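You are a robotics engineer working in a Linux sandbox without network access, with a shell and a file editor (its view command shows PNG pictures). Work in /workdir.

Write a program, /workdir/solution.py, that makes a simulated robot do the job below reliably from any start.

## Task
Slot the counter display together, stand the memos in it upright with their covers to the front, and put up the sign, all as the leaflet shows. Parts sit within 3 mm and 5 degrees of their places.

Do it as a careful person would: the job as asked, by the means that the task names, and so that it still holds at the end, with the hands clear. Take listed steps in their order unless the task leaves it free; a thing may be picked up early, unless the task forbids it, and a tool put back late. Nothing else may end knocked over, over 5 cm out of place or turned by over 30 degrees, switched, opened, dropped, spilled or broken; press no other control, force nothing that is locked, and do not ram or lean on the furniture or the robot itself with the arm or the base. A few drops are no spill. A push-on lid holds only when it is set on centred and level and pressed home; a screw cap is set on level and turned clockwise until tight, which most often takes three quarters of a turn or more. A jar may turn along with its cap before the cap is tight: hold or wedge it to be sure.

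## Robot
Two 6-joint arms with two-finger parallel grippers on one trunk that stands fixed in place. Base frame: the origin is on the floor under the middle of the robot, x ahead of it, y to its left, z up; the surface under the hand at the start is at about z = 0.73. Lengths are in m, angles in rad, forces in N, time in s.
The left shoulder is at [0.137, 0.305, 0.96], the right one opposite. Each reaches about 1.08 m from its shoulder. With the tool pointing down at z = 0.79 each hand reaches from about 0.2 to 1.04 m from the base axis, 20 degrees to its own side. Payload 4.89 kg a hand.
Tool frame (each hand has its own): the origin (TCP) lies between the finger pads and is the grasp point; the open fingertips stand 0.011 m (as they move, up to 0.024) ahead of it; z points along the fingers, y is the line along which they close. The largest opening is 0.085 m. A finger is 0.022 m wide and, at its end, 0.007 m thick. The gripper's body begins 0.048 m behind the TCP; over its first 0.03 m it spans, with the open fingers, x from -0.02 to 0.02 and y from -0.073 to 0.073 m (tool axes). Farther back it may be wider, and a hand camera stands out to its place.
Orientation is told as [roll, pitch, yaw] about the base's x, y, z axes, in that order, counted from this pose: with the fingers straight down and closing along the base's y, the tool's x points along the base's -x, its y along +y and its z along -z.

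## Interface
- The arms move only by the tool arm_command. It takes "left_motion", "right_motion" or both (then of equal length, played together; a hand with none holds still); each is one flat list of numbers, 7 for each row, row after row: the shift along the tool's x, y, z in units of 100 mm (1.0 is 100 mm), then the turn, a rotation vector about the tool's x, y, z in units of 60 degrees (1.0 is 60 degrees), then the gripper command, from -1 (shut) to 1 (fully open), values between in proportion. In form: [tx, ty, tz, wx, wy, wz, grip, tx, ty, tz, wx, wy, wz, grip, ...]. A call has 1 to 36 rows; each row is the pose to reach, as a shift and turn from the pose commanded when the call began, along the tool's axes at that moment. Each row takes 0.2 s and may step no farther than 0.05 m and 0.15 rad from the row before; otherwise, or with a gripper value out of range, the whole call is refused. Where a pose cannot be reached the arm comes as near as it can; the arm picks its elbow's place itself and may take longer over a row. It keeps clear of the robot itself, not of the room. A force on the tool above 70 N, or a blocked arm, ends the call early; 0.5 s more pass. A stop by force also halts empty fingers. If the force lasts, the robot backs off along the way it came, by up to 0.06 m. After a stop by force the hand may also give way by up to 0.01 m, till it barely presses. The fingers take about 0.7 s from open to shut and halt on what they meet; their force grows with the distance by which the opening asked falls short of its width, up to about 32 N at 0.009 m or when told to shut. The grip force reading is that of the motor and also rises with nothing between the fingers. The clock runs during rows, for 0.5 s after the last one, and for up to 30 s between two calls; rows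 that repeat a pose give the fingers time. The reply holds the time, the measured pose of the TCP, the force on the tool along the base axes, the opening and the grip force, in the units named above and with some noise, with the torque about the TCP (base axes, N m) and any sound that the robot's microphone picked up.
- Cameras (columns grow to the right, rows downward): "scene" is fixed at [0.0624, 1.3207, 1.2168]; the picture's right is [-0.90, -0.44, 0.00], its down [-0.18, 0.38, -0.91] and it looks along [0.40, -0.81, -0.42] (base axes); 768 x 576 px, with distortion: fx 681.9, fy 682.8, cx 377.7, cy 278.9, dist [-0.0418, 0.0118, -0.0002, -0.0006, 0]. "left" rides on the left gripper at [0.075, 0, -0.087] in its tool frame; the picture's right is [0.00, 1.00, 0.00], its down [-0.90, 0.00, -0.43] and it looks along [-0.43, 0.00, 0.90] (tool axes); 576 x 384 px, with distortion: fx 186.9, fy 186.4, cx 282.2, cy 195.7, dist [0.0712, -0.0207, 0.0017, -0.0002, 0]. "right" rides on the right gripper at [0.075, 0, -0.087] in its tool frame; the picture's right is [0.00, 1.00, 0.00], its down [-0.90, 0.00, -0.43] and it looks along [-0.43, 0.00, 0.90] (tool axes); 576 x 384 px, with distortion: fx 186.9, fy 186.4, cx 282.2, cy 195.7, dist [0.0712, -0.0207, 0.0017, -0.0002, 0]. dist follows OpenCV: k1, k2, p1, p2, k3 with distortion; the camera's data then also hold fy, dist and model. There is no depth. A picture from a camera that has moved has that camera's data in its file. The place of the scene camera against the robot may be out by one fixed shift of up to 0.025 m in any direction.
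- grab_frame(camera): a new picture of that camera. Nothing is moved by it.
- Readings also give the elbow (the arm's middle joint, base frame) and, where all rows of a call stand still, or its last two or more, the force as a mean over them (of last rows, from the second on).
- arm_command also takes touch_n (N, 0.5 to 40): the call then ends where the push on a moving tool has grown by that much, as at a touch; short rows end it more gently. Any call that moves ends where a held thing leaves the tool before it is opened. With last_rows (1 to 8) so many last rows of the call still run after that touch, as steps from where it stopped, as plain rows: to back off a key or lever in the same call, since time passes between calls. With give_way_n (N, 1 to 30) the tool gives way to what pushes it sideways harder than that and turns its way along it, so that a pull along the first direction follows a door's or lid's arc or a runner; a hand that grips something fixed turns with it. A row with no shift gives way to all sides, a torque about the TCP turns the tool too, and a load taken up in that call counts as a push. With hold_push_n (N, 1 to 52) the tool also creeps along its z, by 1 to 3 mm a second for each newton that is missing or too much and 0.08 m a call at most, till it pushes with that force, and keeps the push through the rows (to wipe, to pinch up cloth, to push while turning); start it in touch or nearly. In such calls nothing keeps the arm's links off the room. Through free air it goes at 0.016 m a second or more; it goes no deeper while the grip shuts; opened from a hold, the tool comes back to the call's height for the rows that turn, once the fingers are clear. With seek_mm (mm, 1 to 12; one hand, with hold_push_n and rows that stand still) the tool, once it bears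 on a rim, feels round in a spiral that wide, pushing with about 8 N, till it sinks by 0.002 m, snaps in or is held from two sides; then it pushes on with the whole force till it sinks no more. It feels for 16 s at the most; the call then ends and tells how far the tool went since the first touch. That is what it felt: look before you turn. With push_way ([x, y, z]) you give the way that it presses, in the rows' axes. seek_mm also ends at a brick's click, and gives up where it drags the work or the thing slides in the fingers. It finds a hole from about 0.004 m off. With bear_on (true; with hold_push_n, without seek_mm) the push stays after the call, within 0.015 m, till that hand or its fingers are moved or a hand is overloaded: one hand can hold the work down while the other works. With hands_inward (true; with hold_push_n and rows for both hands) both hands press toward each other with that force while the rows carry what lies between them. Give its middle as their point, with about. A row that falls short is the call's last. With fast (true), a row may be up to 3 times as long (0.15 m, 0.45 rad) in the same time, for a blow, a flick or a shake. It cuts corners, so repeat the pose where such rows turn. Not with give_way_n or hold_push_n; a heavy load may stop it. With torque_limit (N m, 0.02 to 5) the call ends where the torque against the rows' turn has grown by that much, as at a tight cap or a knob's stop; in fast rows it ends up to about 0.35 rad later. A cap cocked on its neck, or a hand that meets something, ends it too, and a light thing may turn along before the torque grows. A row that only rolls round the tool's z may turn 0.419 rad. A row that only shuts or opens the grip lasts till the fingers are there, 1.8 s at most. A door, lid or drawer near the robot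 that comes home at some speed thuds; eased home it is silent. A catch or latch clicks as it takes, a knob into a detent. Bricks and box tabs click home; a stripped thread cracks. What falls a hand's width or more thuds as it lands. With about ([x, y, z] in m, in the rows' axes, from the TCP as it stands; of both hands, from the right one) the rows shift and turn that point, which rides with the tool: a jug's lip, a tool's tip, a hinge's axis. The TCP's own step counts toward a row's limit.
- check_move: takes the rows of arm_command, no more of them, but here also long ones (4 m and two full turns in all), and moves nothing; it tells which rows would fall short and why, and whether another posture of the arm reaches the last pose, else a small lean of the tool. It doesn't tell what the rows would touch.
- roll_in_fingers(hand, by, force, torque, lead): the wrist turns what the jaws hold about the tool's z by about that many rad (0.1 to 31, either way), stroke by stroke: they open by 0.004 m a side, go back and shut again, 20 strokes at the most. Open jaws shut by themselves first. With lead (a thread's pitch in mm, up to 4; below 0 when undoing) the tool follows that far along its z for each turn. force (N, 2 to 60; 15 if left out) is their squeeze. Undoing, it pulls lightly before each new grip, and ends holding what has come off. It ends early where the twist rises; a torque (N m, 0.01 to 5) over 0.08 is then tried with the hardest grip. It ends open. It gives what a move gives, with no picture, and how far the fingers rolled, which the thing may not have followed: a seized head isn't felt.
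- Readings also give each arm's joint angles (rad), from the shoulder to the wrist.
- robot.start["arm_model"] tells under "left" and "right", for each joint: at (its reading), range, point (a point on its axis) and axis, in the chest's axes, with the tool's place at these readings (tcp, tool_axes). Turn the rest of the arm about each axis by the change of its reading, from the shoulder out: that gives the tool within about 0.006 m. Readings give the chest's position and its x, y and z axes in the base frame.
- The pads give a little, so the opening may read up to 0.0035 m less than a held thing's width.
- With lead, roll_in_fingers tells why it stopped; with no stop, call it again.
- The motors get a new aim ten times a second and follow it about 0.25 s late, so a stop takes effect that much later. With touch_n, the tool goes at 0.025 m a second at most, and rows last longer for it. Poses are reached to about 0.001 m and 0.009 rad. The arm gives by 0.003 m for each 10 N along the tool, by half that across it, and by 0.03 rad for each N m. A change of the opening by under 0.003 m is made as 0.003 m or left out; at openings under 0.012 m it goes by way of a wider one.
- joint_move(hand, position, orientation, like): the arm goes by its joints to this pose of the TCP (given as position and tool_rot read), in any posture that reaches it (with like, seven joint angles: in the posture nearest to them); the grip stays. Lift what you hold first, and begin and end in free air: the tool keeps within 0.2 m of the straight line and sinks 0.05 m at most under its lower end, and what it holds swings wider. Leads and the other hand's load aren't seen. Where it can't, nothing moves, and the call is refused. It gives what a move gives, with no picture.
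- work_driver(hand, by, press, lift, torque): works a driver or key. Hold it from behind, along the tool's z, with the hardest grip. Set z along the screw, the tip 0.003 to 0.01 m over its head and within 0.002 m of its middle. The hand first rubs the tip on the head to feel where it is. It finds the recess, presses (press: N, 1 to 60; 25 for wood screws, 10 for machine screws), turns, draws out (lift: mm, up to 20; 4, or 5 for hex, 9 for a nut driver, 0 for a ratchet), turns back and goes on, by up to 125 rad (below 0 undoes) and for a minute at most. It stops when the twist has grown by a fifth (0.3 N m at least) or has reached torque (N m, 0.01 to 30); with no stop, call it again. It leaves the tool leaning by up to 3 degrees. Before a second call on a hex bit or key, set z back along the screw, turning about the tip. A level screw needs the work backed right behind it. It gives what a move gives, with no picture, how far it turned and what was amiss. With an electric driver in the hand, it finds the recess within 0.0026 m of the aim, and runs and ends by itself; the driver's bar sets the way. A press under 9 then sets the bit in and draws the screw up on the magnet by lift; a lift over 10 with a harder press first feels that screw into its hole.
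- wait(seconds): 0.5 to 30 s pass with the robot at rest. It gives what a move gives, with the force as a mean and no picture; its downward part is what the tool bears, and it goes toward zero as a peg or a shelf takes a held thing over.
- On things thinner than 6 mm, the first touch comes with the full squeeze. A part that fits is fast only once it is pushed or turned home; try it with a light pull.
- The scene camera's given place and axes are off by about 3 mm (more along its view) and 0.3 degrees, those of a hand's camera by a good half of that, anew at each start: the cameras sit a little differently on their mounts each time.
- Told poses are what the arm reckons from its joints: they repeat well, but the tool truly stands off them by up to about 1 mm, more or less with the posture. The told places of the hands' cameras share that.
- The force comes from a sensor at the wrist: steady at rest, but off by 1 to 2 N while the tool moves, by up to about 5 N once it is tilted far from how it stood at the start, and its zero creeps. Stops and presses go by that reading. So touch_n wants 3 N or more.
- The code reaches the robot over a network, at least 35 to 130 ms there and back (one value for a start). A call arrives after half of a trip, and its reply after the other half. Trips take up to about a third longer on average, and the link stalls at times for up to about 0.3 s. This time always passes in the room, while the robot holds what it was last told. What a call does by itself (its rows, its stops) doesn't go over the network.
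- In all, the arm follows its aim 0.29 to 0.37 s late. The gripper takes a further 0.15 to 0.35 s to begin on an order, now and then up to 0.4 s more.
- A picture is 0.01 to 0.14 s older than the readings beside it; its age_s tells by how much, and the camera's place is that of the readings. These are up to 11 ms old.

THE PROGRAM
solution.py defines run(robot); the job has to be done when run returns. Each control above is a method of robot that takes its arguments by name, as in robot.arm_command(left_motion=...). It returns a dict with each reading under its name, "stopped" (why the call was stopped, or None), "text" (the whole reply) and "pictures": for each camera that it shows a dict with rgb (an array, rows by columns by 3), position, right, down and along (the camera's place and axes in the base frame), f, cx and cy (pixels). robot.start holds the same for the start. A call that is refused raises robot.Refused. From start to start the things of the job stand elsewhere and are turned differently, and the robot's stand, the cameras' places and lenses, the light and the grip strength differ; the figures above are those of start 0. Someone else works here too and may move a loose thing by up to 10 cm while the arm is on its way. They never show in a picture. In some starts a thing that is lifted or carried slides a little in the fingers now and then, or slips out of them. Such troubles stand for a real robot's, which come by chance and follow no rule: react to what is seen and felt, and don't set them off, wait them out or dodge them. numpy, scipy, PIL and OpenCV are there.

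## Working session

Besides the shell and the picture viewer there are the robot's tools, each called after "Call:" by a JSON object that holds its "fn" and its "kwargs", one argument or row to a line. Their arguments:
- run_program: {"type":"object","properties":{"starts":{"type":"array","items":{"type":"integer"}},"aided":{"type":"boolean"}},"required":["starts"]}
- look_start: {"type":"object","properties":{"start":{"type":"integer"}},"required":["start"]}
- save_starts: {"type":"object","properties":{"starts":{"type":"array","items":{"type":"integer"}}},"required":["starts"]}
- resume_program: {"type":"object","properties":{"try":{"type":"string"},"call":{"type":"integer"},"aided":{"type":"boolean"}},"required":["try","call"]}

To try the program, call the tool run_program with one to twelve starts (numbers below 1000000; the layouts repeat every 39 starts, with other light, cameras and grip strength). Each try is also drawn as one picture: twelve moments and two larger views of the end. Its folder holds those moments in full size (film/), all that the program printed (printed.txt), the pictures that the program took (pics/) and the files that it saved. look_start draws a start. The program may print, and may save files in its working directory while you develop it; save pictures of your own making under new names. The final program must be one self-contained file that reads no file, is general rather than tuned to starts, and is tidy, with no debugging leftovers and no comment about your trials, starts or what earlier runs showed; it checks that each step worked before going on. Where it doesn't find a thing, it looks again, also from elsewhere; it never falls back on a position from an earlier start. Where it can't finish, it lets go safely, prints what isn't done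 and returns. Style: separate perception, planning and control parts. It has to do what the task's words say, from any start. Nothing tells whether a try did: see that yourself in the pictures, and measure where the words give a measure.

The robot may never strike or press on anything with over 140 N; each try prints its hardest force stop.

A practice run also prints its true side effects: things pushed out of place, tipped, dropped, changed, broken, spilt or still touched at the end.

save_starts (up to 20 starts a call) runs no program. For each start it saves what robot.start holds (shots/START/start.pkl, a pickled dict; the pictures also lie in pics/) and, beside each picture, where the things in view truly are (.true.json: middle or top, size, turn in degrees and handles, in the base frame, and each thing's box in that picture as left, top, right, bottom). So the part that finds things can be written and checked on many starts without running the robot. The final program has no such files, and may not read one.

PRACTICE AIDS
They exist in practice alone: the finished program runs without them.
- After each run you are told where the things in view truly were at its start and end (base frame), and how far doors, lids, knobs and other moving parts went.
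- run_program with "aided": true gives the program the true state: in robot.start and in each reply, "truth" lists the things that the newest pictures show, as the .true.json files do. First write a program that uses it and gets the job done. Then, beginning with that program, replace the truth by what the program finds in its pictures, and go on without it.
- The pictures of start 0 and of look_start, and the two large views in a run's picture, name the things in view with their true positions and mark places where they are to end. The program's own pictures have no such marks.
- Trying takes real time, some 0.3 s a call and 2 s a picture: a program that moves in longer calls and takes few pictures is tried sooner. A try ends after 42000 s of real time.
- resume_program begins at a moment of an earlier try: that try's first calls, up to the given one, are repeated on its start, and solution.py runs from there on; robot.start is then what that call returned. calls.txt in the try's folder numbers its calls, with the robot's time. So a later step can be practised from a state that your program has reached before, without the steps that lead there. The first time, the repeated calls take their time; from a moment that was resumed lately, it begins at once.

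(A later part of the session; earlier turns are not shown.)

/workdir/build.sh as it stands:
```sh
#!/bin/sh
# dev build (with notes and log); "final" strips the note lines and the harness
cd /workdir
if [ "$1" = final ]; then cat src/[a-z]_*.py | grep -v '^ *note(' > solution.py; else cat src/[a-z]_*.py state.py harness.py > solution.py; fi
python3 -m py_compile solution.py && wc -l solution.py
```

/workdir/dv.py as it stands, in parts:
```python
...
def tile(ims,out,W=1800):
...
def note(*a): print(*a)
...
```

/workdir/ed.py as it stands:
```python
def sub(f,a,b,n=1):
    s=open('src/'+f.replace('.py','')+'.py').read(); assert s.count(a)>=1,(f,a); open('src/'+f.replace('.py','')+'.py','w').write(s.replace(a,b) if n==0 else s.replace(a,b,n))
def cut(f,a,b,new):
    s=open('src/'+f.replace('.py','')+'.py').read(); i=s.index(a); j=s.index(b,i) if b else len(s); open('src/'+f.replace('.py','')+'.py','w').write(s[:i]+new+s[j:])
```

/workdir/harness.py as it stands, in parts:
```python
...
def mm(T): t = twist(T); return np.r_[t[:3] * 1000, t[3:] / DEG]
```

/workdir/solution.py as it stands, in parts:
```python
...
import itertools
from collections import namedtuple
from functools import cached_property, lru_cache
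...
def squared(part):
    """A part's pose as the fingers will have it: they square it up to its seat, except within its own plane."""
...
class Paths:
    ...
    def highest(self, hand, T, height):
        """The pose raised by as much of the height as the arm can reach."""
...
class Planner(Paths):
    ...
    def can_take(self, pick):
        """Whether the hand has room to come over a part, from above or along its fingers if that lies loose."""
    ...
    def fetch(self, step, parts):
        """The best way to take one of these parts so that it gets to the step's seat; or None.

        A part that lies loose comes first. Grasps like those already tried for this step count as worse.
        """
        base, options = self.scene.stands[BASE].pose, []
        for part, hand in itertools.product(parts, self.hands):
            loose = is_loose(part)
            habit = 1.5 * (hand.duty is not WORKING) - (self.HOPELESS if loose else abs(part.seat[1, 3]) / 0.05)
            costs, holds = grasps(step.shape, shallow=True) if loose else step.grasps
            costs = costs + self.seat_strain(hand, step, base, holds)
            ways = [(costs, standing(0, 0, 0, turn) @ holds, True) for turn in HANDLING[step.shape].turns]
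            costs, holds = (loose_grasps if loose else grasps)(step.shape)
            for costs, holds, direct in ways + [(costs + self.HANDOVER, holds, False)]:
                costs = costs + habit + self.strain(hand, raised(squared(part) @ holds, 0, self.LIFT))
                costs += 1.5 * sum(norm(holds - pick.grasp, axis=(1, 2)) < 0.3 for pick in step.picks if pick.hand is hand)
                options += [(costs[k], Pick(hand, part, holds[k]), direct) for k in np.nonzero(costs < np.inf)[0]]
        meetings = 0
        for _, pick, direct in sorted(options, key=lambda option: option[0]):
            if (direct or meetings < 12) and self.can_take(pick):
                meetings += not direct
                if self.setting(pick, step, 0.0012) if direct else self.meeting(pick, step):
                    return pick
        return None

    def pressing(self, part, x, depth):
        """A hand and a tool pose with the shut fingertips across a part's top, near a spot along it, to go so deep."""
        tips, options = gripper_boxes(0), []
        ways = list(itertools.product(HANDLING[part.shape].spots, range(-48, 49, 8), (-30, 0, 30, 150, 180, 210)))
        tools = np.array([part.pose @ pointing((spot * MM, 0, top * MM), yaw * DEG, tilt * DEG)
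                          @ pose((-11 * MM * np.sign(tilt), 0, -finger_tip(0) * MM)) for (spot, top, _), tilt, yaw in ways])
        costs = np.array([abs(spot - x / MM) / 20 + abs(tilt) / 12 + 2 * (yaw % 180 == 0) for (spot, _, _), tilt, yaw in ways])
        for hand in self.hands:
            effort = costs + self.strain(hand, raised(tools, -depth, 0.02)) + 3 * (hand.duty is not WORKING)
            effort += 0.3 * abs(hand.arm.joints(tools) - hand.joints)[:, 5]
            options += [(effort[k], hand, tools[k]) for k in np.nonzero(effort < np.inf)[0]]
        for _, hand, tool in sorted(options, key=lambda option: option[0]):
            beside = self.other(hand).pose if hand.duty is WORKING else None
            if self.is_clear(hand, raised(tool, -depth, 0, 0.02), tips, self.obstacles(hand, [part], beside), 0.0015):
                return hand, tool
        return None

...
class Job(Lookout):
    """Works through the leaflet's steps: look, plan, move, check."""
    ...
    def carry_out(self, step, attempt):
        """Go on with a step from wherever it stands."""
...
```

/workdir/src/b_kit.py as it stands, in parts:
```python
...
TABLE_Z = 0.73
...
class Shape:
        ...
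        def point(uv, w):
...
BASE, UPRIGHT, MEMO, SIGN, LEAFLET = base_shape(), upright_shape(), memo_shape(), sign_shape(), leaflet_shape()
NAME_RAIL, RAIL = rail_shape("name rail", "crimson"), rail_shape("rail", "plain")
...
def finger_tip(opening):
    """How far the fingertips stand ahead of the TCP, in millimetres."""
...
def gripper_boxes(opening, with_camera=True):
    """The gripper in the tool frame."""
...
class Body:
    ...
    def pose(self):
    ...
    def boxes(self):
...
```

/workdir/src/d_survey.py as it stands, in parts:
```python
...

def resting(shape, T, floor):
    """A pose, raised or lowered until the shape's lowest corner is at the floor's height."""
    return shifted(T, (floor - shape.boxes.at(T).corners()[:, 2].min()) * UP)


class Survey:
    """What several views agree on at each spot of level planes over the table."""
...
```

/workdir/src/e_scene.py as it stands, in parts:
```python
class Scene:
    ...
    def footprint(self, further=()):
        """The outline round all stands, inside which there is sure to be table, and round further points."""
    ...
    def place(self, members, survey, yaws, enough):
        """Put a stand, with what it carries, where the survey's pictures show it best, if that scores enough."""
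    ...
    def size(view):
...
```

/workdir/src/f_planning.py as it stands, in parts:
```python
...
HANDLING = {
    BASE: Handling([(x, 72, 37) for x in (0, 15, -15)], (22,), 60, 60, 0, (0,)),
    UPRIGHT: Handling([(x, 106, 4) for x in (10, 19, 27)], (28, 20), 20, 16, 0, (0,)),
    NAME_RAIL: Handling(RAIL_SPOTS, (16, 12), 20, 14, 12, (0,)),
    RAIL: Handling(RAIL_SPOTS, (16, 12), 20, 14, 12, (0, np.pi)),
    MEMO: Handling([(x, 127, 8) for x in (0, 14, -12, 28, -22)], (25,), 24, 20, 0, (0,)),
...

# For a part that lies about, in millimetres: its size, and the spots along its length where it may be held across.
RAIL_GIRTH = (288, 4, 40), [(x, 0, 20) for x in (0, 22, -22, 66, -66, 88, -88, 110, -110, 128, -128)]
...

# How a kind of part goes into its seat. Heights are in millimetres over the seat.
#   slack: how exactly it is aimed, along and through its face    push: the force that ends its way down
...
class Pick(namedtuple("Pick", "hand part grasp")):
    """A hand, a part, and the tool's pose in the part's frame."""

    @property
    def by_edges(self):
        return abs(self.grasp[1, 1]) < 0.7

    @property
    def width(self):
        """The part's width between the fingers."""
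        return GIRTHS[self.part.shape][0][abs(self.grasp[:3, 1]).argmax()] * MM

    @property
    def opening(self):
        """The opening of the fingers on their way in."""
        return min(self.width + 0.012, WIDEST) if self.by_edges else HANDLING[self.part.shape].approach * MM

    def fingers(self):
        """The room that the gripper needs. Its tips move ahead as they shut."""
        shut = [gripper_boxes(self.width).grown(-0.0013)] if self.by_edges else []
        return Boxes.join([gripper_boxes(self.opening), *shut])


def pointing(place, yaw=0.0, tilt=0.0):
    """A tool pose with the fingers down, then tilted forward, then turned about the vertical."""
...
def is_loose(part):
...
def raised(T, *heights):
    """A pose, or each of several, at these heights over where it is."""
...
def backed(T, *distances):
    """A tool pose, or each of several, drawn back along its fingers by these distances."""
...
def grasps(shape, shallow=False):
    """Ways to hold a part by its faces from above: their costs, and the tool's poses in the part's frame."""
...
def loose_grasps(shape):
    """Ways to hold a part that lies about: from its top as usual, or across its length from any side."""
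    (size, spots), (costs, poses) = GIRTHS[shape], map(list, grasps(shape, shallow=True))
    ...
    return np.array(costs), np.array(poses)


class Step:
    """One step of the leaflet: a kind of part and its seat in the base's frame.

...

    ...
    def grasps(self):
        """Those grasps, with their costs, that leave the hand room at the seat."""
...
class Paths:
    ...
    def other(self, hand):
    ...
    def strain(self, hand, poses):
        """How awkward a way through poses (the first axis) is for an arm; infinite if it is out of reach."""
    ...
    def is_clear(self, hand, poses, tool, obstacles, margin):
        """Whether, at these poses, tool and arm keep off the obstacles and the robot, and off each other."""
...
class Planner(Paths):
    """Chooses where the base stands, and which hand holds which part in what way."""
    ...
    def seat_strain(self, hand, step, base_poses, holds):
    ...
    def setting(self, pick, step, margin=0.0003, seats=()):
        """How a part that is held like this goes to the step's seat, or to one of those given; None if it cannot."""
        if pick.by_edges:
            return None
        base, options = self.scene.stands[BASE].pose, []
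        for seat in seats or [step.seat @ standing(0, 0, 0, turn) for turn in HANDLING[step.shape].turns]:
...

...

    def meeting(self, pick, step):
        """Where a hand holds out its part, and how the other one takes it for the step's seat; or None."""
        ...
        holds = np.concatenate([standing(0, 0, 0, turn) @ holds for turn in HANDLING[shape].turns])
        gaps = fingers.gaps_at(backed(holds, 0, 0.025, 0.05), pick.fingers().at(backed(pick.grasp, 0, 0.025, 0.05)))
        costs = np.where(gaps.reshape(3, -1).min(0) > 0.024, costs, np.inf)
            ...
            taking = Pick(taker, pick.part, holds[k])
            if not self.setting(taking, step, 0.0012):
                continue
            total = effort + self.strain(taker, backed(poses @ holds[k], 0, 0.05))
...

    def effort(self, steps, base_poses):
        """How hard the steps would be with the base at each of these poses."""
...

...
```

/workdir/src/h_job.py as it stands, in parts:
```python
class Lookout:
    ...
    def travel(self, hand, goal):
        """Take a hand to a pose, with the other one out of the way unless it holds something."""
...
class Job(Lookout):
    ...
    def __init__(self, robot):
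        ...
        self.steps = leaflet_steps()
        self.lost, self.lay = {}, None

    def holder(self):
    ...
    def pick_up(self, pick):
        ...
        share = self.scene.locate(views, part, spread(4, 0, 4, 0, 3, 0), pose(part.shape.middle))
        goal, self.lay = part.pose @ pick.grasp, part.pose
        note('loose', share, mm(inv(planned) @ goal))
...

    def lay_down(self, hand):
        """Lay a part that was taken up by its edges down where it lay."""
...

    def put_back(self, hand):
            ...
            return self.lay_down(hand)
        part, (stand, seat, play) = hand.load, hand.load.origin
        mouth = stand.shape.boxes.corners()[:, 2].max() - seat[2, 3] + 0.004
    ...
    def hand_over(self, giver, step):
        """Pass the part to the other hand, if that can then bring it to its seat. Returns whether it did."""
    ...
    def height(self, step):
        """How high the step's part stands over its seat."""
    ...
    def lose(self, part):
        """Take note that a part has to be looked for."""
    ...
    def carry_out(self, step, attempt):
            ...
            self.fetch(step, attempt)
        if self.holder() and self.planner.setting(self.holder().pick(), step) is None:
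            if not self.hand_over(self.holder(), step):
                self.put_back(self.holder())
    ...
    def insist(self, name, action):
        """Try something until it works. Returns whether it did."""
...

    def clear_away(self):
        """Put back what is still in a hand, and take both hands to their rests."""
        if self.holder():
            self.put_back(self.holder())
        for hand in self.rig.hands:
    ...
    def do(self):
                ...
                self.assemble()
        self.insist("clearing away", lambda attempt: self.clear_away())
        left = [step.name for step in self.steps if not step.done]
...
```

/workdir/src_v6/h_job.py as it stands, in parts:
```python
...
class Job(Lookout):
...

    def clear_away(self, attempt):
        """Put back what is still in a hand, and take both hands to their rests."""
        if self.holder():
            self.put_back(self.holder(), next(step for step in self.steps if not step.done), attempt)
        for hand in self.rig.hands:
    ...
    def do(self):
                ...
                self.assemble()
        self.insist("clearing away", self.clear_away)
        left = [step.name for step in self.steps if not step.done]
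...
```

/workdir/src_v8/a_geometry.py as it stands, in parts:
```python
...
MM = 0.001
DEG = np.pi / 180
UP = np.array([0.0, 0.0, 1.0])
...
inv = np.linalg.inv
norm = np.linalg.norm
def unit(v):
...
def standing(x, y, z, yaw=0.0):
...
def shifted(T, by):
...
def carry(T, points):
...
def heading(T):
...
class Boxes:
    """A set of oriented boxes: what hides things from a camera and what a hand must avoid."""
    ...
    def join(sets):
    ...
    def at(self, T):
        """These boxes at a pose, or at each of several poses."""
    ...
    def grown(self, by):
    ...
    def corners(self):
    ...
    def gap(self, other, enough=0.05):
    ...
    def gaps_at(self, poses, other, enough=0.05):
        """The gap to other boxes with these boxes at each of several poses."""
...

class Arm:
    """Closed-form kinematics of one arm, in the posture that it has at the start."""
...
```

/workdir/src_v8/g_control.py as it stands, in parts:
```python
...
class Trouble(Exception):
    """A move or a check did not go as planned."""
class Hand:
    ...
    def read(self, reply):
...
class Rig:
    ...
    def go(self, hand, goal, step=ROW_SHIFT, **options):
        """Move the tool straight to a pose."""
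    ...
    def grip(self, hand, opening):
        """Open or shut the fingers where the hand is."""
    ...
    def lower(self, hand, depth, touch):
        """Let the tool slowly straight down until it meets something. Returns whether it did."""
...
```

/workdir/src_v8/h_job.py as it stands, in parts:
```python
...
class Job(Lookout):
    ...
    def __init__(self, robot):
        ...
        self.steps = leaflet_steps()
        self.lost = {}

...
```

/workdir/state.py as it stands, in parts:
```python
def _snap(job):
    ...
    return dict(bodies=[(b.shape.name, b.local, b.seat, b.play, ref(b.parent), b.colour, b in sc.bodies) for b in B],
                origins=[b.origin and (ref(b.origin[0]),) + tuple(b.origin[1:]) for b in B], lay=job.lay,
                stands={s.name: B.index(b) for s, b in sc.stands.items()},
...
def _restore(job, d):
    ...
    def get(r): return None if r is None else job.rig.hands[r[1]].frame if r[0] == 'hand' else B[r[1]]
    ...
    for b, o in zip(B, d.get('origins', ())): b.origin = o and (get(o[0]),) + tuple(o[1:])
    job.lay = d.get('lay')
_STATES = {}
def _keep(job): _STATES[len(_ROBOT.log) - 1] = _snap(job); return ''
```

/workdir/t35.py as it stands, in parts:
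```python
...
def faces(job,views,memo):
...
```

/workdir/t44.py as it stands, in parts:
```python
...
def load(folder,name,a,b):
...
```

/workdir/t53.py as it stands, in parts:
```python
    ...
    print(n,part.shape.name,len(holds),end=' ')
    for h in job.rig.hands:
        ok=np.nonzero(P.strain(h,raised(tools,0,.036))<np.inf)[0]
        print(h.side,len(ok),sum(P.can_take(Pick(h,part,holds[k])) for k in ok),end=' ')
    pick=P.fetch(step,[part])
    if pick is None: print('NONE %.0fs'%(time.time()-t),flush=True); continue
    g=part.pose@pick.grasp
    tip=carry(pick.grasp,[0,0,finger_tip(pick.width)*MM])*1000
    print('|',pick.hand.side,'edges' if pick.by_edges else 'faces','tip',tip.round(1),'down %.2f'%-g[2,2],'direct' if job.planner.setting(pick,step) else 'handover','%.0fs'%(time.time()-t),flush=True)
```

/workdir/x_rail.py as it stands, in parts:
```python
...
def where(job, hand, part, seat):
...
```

```bash
cd /workdir && cat > e_tmp.py <<'E'
from ed import *
cut('f_planning','# For a part that lies about, in','# How a kind of part goes into','''# For a part that lies about, in millimetres: its size, the spots along its length where it may be held across,
# and the axes along which the fingers may then close and point.
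Girth = namedtuple("Girth", "size spots axes")
ROUND_Z = (X, Y), (X, -Y), (Y, X), (Y, -X), (Y, Z)
RAIL_GIRTH = Girth((288, 4, 40), [(x, 0, 20) for x in (0, 22, -22, 66, -66, 88, -88, 110, -110, 128, -128)],
                   ((Z, Y), (Z, -Y), (Y, Z)))
GIRTHS = {
    UPRIGHT: Girth((73, 4, 106), [(0, 0, z) for z in (28, 20, 12, 36)], ROUND_Z),
    NAME_RAIL: RAIL_GIRTH,
    RAIL: RAIL_GIRTH,
    MEMO: Girth((81, 8, 127), [(0, 0, z) for z in (55, 40, 70, 25, 85, 100, 12, 115)], ROUND_Z),
    SIGN: Girth((8, 8, 122), [(0, 0, z) for z in (60, 45, 30, 15, 72)], ROUND_Z),
}

''')
sub('f_planning','GIRTHS[self.part.shape][0][','GIRTHS[self.part.shape].size[')
sub('f_planning','''    @property
    def width(self):''','''    @property
    def from_top(self):
        return self.grasp[2, 2] < -0.4 and not self.by_edges

    @property
    def width(self):''')
cut('f_planning','''    """Ways to hold a part that lies about''','class Step:','''    """Ways to hold a part that lies about: from its top as usual, or from another side."""
    (size, spots, axes), (costs, poses), faces = GIRTHS[shape], map(list, grasps(shape, shallow=True)), []
    for spot, (y, z), sign in itertools.product(np.array(spots), axes, (-1, 1)):
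        width, depth = abs(y) @ size, abs(z) @ size
        face = pose((spot - ((spot - size[2] / 2 * Z) @ z + depth / 2) * z) * MM, np.c_[sign * np.cross(y, z), sign * y, z])
        if not any(np.allclose(face, other) for other in faces):
            faces.append(face)
            for overlap, tilt in itertools.product((20, 12, 7, 5.5, 4.3, 3.5, 2.8, 2.1), np.arange(-45, 46, 15) * DEG):
                if 0.4 * min(depth, 25) < overlap < depth + 10:
                    ahead = (overlap - 11 * abs(np.sin(tilt))) / np.cos(tilt) - finger_tip(width * MM)
                    costs.append(3 * abs(tilt) + norm(spot - spots[0]) / 30 + 8 / overlap)
                    poses.append(face @ pose(turn=tilt * Y) @ pose(ahead * MM * Z))
    return np.array(costs), np.array(poses)


''')
sub('f_planning','''        if pick.by_edges:
            return None
        base, options''','''        if not pick.from_top:
            return None
        base, options''')
cut('f_planning','    def meeting(self','        gaps = fingers.gaps_at(backed(holds','''    def dragging(self, part):
        """For a part that lies hemmed in: a hand, a tool pose with its shut tips on the part, and a shift that frees it."""
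        shape, things, table = part.shape, self.scene.obstacles([part]), self.scene.footprint()
        solid, middle = Boxes.join([things, self.ROOM]), carry(part.pose, shape.middle)
        holds = [hold for hold in loose_grasps(shape)[1] if (part.pose @ hold)[2, 2] < -0.9 and abs(hold[1, 1]) < 0.7]
        if not holds:
            return None
        fingers, probe = Pick(None, part, holds[0]).fingers(), Boxes([pose(middle)], [1e-4 * np.ones(3)])
        slope = part.pose[:3, 1] / part.pose[2, 1]
        for distance, angle in itertools.product((0.02, 0.035, 0.05, 0.07, 0.1), np.arange(0, 360, 30) * DEG):
            shift = distance * standing(0, 0, 0, angle + heading(part.pose))[:3, 0]
            way = np.array([pose(share * shift) for share in (0, 0.25, 0.5, 0.75, 1)])
            if (part.boxes.gaps_at(way, things).min() < min(part.boxes.gap(things), 0) - 0.001
                    or probe.at(way[-1]).gap(solid) > probe.gap(solid) + 0.002
                    or cv2.pointPolygonTest(table, (middle + shift)[:2].tolist(), True) < 0
                    or fingers.gaps_at(way[-1] @ part.pose @ np.array(holds), things.grown(0.0015), 0.01).max() < 0.002):
                continue
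            for aside, yaw, hand in itertools.product((0, -0.02, 0.02, -0.04, 0.04), range(0, 360, 30), self.hands):
                spot = aside * part.pose[:3, np.argmax(GIRTHS[shape].size)] + unit(slope) * GIRTHS[shape].size[1] * MM / 2
                tool = pointing(middle + spot + finger_tip(0) * MM * UP, heading(part.pose) + yaw * DEG)
                tools = np.concatenate([way @ tool, raised(way[[0, -1]] @ tool, self.LIFT)[0]])
                if self.strain(hand, tools) < 8 and self.is_clear(hand, tools, gripper_boxes(0), self.obstacles(hand, [part]), 0.002):
                    return hand, tool, shift
        return None

    def meeting(self, pick, step):
        """Where a hand holds out its part, and how the other one takes it for the step's seat; or None.

        A part that is not held from its top may be taken so that the first hand can then take it back.
        """
        (costs, holds), shape = step.grasps, step.shape
        costs = costs + self.seat_strain(self.other(pick.hand), step, self.scene.stands[BASE].pose, holds)
        turns = [standing(0, 0, 0, turn) for turn in HANDLING[shape].turns]
        for_seat = np.tile(costs, len(turns)), np.concatenate([turn @ holds for turn in turns])
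        found = self.exchange(pick, *for_seat, lambda taking: self.setting(taking, step, 0.0012))
        if found or pick.from_top or pick.hand is None:
            return found
        costs, holds = loose_grasps(shape)
        costs = np.where(abs(holds[:, 1, 1]) > 0.7, costs + holds[:, 2, 3] / 0.02, np.inf)
        return self.exchange(pick, costs, holds, lambda taking: self.meeting(taking, step, False))

    def exchange(self, pick, costs, holds, will_do):
        """Where a hand holds out its part, and the cheapest of the other hand's grasps that will do; or None."""
        giver, taker, shape = pick.hand, self.other(pick.hand), pick.part.shape
        fingers = gripper_boxes(HANDLING[shape].approach * MM)
''')
sub('f_planning','def meeting(self, pick, step):','def meeting(self, pick, step, relay=True):')
sub('f_planning','if found or pick.from_top or pick.hand is None:','if found or pick.from_top or not relay:')
sub('f_planning','            if not self.setting(taking, step, 0.0012):\n','            if not will_do(taking):\n')
sub('f_planning','''    def effort(self''','''    def bare_spot(self, hand):
        """A tool pose that holds the hand's load a little over a bare spot of the table; or None."""
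        tool, table, obstacles = hand.tool(), self.scene.footprint(), self.obstacles(hand, [hand.load])
        spots = [(x, y) for x in np.arange(0.2, 1, 0.03) for y in np.arange(-0.6, 0.9, 0.03)
                 if cv2.pointPolygonTest(table, (x, y), True) > 0.03]
        for spot, yaw in itertools.product(sorted(spots, key=lambda at: norm(at - hand.pose[:2, 3])), range(0, 360, 45)):
            T = resting(tool, pointing((*spot, 0), yaw * DEG), TABLE_Z + 0.012)
            if self.strain(hand, raised(T, 0, 0.05)) < 8 and self.is_clear(hand, T, tool, obstacles, 0.01):
                return T
        return None

    def effort(self''')
sub('d_survey','''def resting(shape, T, floor):
    """A pose, raised or lowered until the shape's lowest corner is at the floor's height."""
    return shifted(T, (floor - shape.boxes.at(T).corners()[:, 2].min()) * UP)


''','')
sub('a_geometry','''class Arm:''','''def resting(boxes, T, floor):
    """A pose of some boxes, raised or lowered until their lowest corner is at the floor's height."""
    return shifted(T, (floor - boxes.at(T).corners()[:, 2].min()) * UP)


class Arm:''')
sub('d_survey','resting(shape, ','resting(shape.boxes, ')
sub('e_scene','resting(shape, ','resting(shape.boxes, ')

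sub('h_job','self.lost, self.lay = {}, None','self.lost = {}')
sub('h_job','goal, self.lay = part.pose @ pick.grasp, part.pose','goal = part.pose @ pick.grasp')
cut('h_job','    def lay_down(','        part, (stand, seat, play) = hand.load, hand','''    def drag(self, part):
        """Draw a part that lies hemmed in to where the fingers can get round it, if there is such a place."""
        rig, found = self.rig, self.planner.dragging(part)
        if found:
            hand, tool, shift = found
            note('drag', hand.side, mm(tool), shift * 1000)
            hand.asked = 0
            self.travel(hand, shifted(tool, Planner.LIFT * UP))
            rig.go(hand, shifted(tool, 0.008 * UP))
            rig.lower(hand, 0.02, 4)
            rig.go(hand, shifted(hand.aim, shift), 0.004, hold_push_n=5)
            hand.aim, part.local = hand.pose, shifted(part.local, shift)
            self.lose(part)
            rig.go(hand, shifted(hand.aim, Planner.LIFT * UP), 0.012)

    def lay_down(self, hand):
        """Leave the held part on a bare spot of the table."""
        pick, spot = hand.pick(), self.planner.bare_spot(hand)
        if spot is None:
            raise Trouble("there is no room to lay the part down")
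        self.travel(hand, spot)
        self.rig.lower(hand, 0.016, 4)
        self.lose(pick.part)
        self.rig.grip(hand, pick.opening)
        self.rig.go(hand, backed(hand.aim, 0.04)[0], 0.012)

    def put_back(self, hand):
        """Return the held part to its rack, or to the table if it is not held from its top."""
        if not hand.pick().from_top:
            return self.lay_down(hand)
''')
sub('h_job','''        if pick is None:
            raise Trouble("no hand can''','''        if pick is None:
            step.part = next(filter(is_loose, parts), step.part)
            if step.part and is_loose(step.part):
                self.drag(step.part)
            raise Trouble("no hand can''')
sub('h_job','''        if self.holder() and self.planner.setting(self.holder().pick(), step) is None:
            if not self.hand_over(self.holder(), step):''','''        handovers = itertools.count()
        while self.holder() and self.planner.setting(self.holder().pick(), step) is None:
            if next(handovers) > 2 or not self.hand_over(self.holder(), step):''')
sub('h_job','''    def clear_away(self):
        """Put back what is still in a hand, and take both hands to their rests."""
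        if self.holder():
            self.put_back(self.holder())''','''    def clear_away(self, attempt):
        """Put back, or else lay down, what is still in a hand, and take both hands to their rests."""
        if self.holder():
            (self.put_back if attempt < 4 else self.lay_down)(self.holder())''')
sub('h_job','self.insist("clearing away", lambda attempt: self.clear_away())','self.insist("clearing away", self.clear_away)')
s=open('state.py').read().replace(" lay=job.lay,","").replace("    job.lay = d.get('lay')\n",""); open('state.py','w').write(s)
s=open('t53.py').read()
s=s.replace("    for h in job.rig.hands:\n        ok","    for h in ():\n        ok").replace("print('NONE %.0fs'%(time.time()-t),flush=True); continue","d=P.dragging(part); print('NONE %.0fs'%(time.time()-t),d and (d[0].side,mm(inv(part.pose)@d[1])[:3],d[2]@part.pose[:3,:3]*1000),flush=True); continue")
s=s.replace("'direct' if job.planner.setting(pick,step) else 'handover'","'direct' if job.planner.setting(pick,step) else ('handover' if P.meeting(pick,step,False) else ('relay',mm(P.meeting(pick,step)[1].grasp).round()))")
open('t53.py','w').write(s)
E
python3 e_tmp.py && ./build.sh; export OMP_NUM_THREADS=1 OPENBLAS_NUM_THREADS=1; ulimit -v 1800000; (timeout 570 python3 t53.py 3 7 11 16 17 4 13 14 19 > o1.txt 2>&1 &  timeout 570 python3 t53.py 20 24 31 36 27 30 28 33 38 > o2.txt 2>&1; wait); cat o1.txt o2.txt
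```

```text
2538 solution.py
3 memo 2406 | left edges tip [  0.    6.3 117.3] down 0.69 ('relay', array([  0.,   0., -12.,   0.,   0., 180.])) 14s
7 name rail 4894 NONE 2s ('left', array([-40.03, -25.66,  19.5 ]), array([-35.  ,   0.05,   0.  ]))
11 upright 1522 | left edges tip [ 0. 10. 28.] down 0.97 ('relay', array([  0.,   0., -12.,   0.,   0.,   0.])) 6s
16 upright 1522 NONE 3s None
17 name rail 4894 NONE 4s ('left', array([  0.03, -25.65,  20.84]), array([-10.  ,  -0.63, -17.31]))
4 sign 1914 | left edges tip [ 0.  -1.3 29.3] down 0.96 handover 3s
13 memo 2406 | left edges tip [ 0.  8. 55.] down 0.96 handover 1s
14 sign 1914 | left faces tip [  4.2  -0.  102.4] down 0.42 direct 0s
19 sign 1914 | left faces tip [  2.8  -0.  102.2] down 0.36 direct 0s
20 memo 2406 | left edges tip [  0.   -0.2 116.1] down 0.80 ('relay', array([  0.,   0., -12.,   0.,   0., 180.])) 12s
24 memo 2406 NONE 7s ('left', array([  5.99, -27.39,  62.65]), array([ 0.  , -3.64, 99.93]))
31 name rail 4894 NONE 4s ('left', array([-39.97,  25.6 ,  18.29]), array([10.  ,  1.24, 17.28]))
36 rail 4894 NONE 10s ('left', array([ 0.01, 25.66, 20.09]), array([35.  , -0.02, -0.  ]))
27 memo 2406 | left edges tip [ 0.  -5.2 27.5] down 1.00 ('relay', array([-44.,   0.,  85.,   0.,  90.,   0.])) 37s
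30 upright 1522 | left edges tip [ 0.   7.2 25.5] down 1.00 handover 1s
28 sign 1914 | left faces tip [ 0.2  0.  46.1] down 0.88 handover 2s
33 sign 1914 | left faces tip [ 12.9   0.  106.7] down 0.80 direct 0s
38 sign 1914 | left edges tip [ 0.   0.2 43.9] down 0.97 handover 2s
```

```bash
cd /workdir && cat > e_tmp.py <<'E'
from ed import *
cut('f_planning','''            ways = [(costs, standing(0, 0, 0, turn) @ holds, True)''','    def pressing(','''            ways = [(costs, standing(0, 0, 0, turn) @ holds, 0) for turn in HANDLING[step.shape].turns]
            costs, holds = (loose_grasps if loose else grasps)(step.shape)
            ways += [(costs + handovers * self.HANDOVER, holds, handovers) for handovers in range(1, 2 + loose)]
            for costs, holds, handovers in ways:
                costs = costs + habit + self.strain(hand, raised(squared(part) @ holds, 0, self.LIFT))
                costs += 1.5 * sum(norm(holds - pick.grasp, axis=(1, 2)) < 0.3 for pick in step.picks if pick.hand is hand)
                options += [(costs[k], Pick(hand, part, holds[k]), handovers) for k in np.nonzero(costs < np.inf)[0]]
        meetings = Counter()
        for _, pick, handovers in sorted(options, key=lambda option: option[0]):
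            kind = pick.hand, is_loose(pick.part), handovers
            if meetings[kind] < 12 and self.can_take(pick):
                meetings[kind] += handovers > 0
                if self.meeting(pick, step, handovers > 1) if handovers else self.setting(pick, step, 0.0012):
                    return pick
        return None

''')
sub('a_geometry','from collections import namedtuple','from collections import Counter, namedtuple')
sub('f_planning','''        A part that is not held from its top may be taken so that the first hand can then take it back.
''','''        With relay, a part that is not held from its top may be taken so that the first hand can then take it back.
''')
E
python3 e_tmp.py; cat > x_inject.py <<'E'


_take = Job.take
def _take_and_drop(job, pick, step, attempt):
    _take(job, pick, step, attempt)
    rng, k = job.rng, job.steps.index(step)
    if k not in job.drops: return
    job.drops.remove(k); hand = job.holder(); wild = rng.uniform(0.3, 1)
    job.rig.go(hand, job.planner.highest(hand, hand.aim, rng.uniform(0.02, 0.055)), 0.02)
    D = pose((rng.normal() * .003, rng.choice([-1, 1]) * rng.uniform(.003, .004 + .008 * wild), 0), rng.normal(size=3) * DEG * (1 + 3 * wild, 2, 1 + 3 * wild))
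    goal = hand.load.pose @ D @ inv(hand.load.local)
    if job.planner.strain(hand, goal[None]) < 12: job.rig.go(hand, goal, 0.02, touch_n=4)
    note('dropping', step.name, mm(D))
    job.rig.grip(hand, 0.03); job.rig.robot.wait(seconds=1.5)
    job.lose(step.part)
    raise Trouble('DROPPED')
Job.take = _take_and_drop
Job.TRIES = 7
def _assemble(job):
    for step in job.steps:
        if not step.done and not job.insist(step.name, lambda attempt: job.carry_out(step, attempt)):
            note('SKIPPED', step.name); print('SKIPPED', step.name)
            if job.holder() or job.steps.index(step) < 8: return False
    return False
Job.assemble = _assemble
_do = Job.do
def _do2(job):
    rng = job.rng = np.random.default_rng(int(abs(job.rig.robot.start['pictures']['scene']['f']) * 1000))
    job.drops = {int(rng.integers(4)), int(rng.integers(4, 8)), *map(int, rng.choice(np.arange(8, 17), 3, replace=False)), 17}
    _do(job)
Job.do = _do2
_print = print
def print(*a):
    if 'DROPPED' not in str(a): _print(*a)
E
./build.sh; cat src/[a-z]_*.py x_inject.py state.py harness.py > solution.py; export OMP_NUM_THREADS=1 OPENBLAS_NUM_THREADS=1; ulimit -v 1800000; (timeout 570 python3 t53.py 3 27 11 > o1.txt 2>&1 &  timeout 570 python3 t4.py 1 17 > o2.txt 2>&1; wait); cat o1.txt; tail -8 o2.txt | cut -c1-300
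```

```text
2540 solution.py
3 memo 2406 | left edges tip [  0.    6.3 117.3] down 0.69 ('relay', array([  0.,   0., -12.,   0.,   0., 180.])) 27s
27 memo 2406 | right edges tip [ 0. -8. 40.] down 0.96 handover 1s
11 upright 1522 | left edges tip [ 0. 10. 28.] down 0.97 ('relay', array([  0.,   0., -12.,   0.,   0.,   0.])) 8s
1 29s [r0 -32 21 0] L{27,0.8} L{27,0.9} L4{27,0.9} L8{27,0.9} L4+2{36,0.6}p9 L12+2{35,0.9}p9 L20{34,0.7}p0 L24+10{34,0.7}p0 R{27,0.9} R{27,0.9} R16{27,0.9} R{26,0.9} R{27,0.9} R16{27,0.9} R{27,0.9} R{28,0.9} R12{22,0.8} L4{-}
17 23s [r8 -61 50 -59] L{27,0.9} L{27,0.9} R4{28,0.9} R20{28,0.9} L24+4{27,0.9}p9 L28+4{26,0.9}p9 L32{26,0.8}p9 L24+10{26,0.9}p9 L{27,0.8} R{27,0.8} R{27,0.8} R{26,0.9} R{27,0.8} R4{27,0.8} R{27,0.9} R{28,0.8} R4{28,0.7} R4{25,0.9}
```

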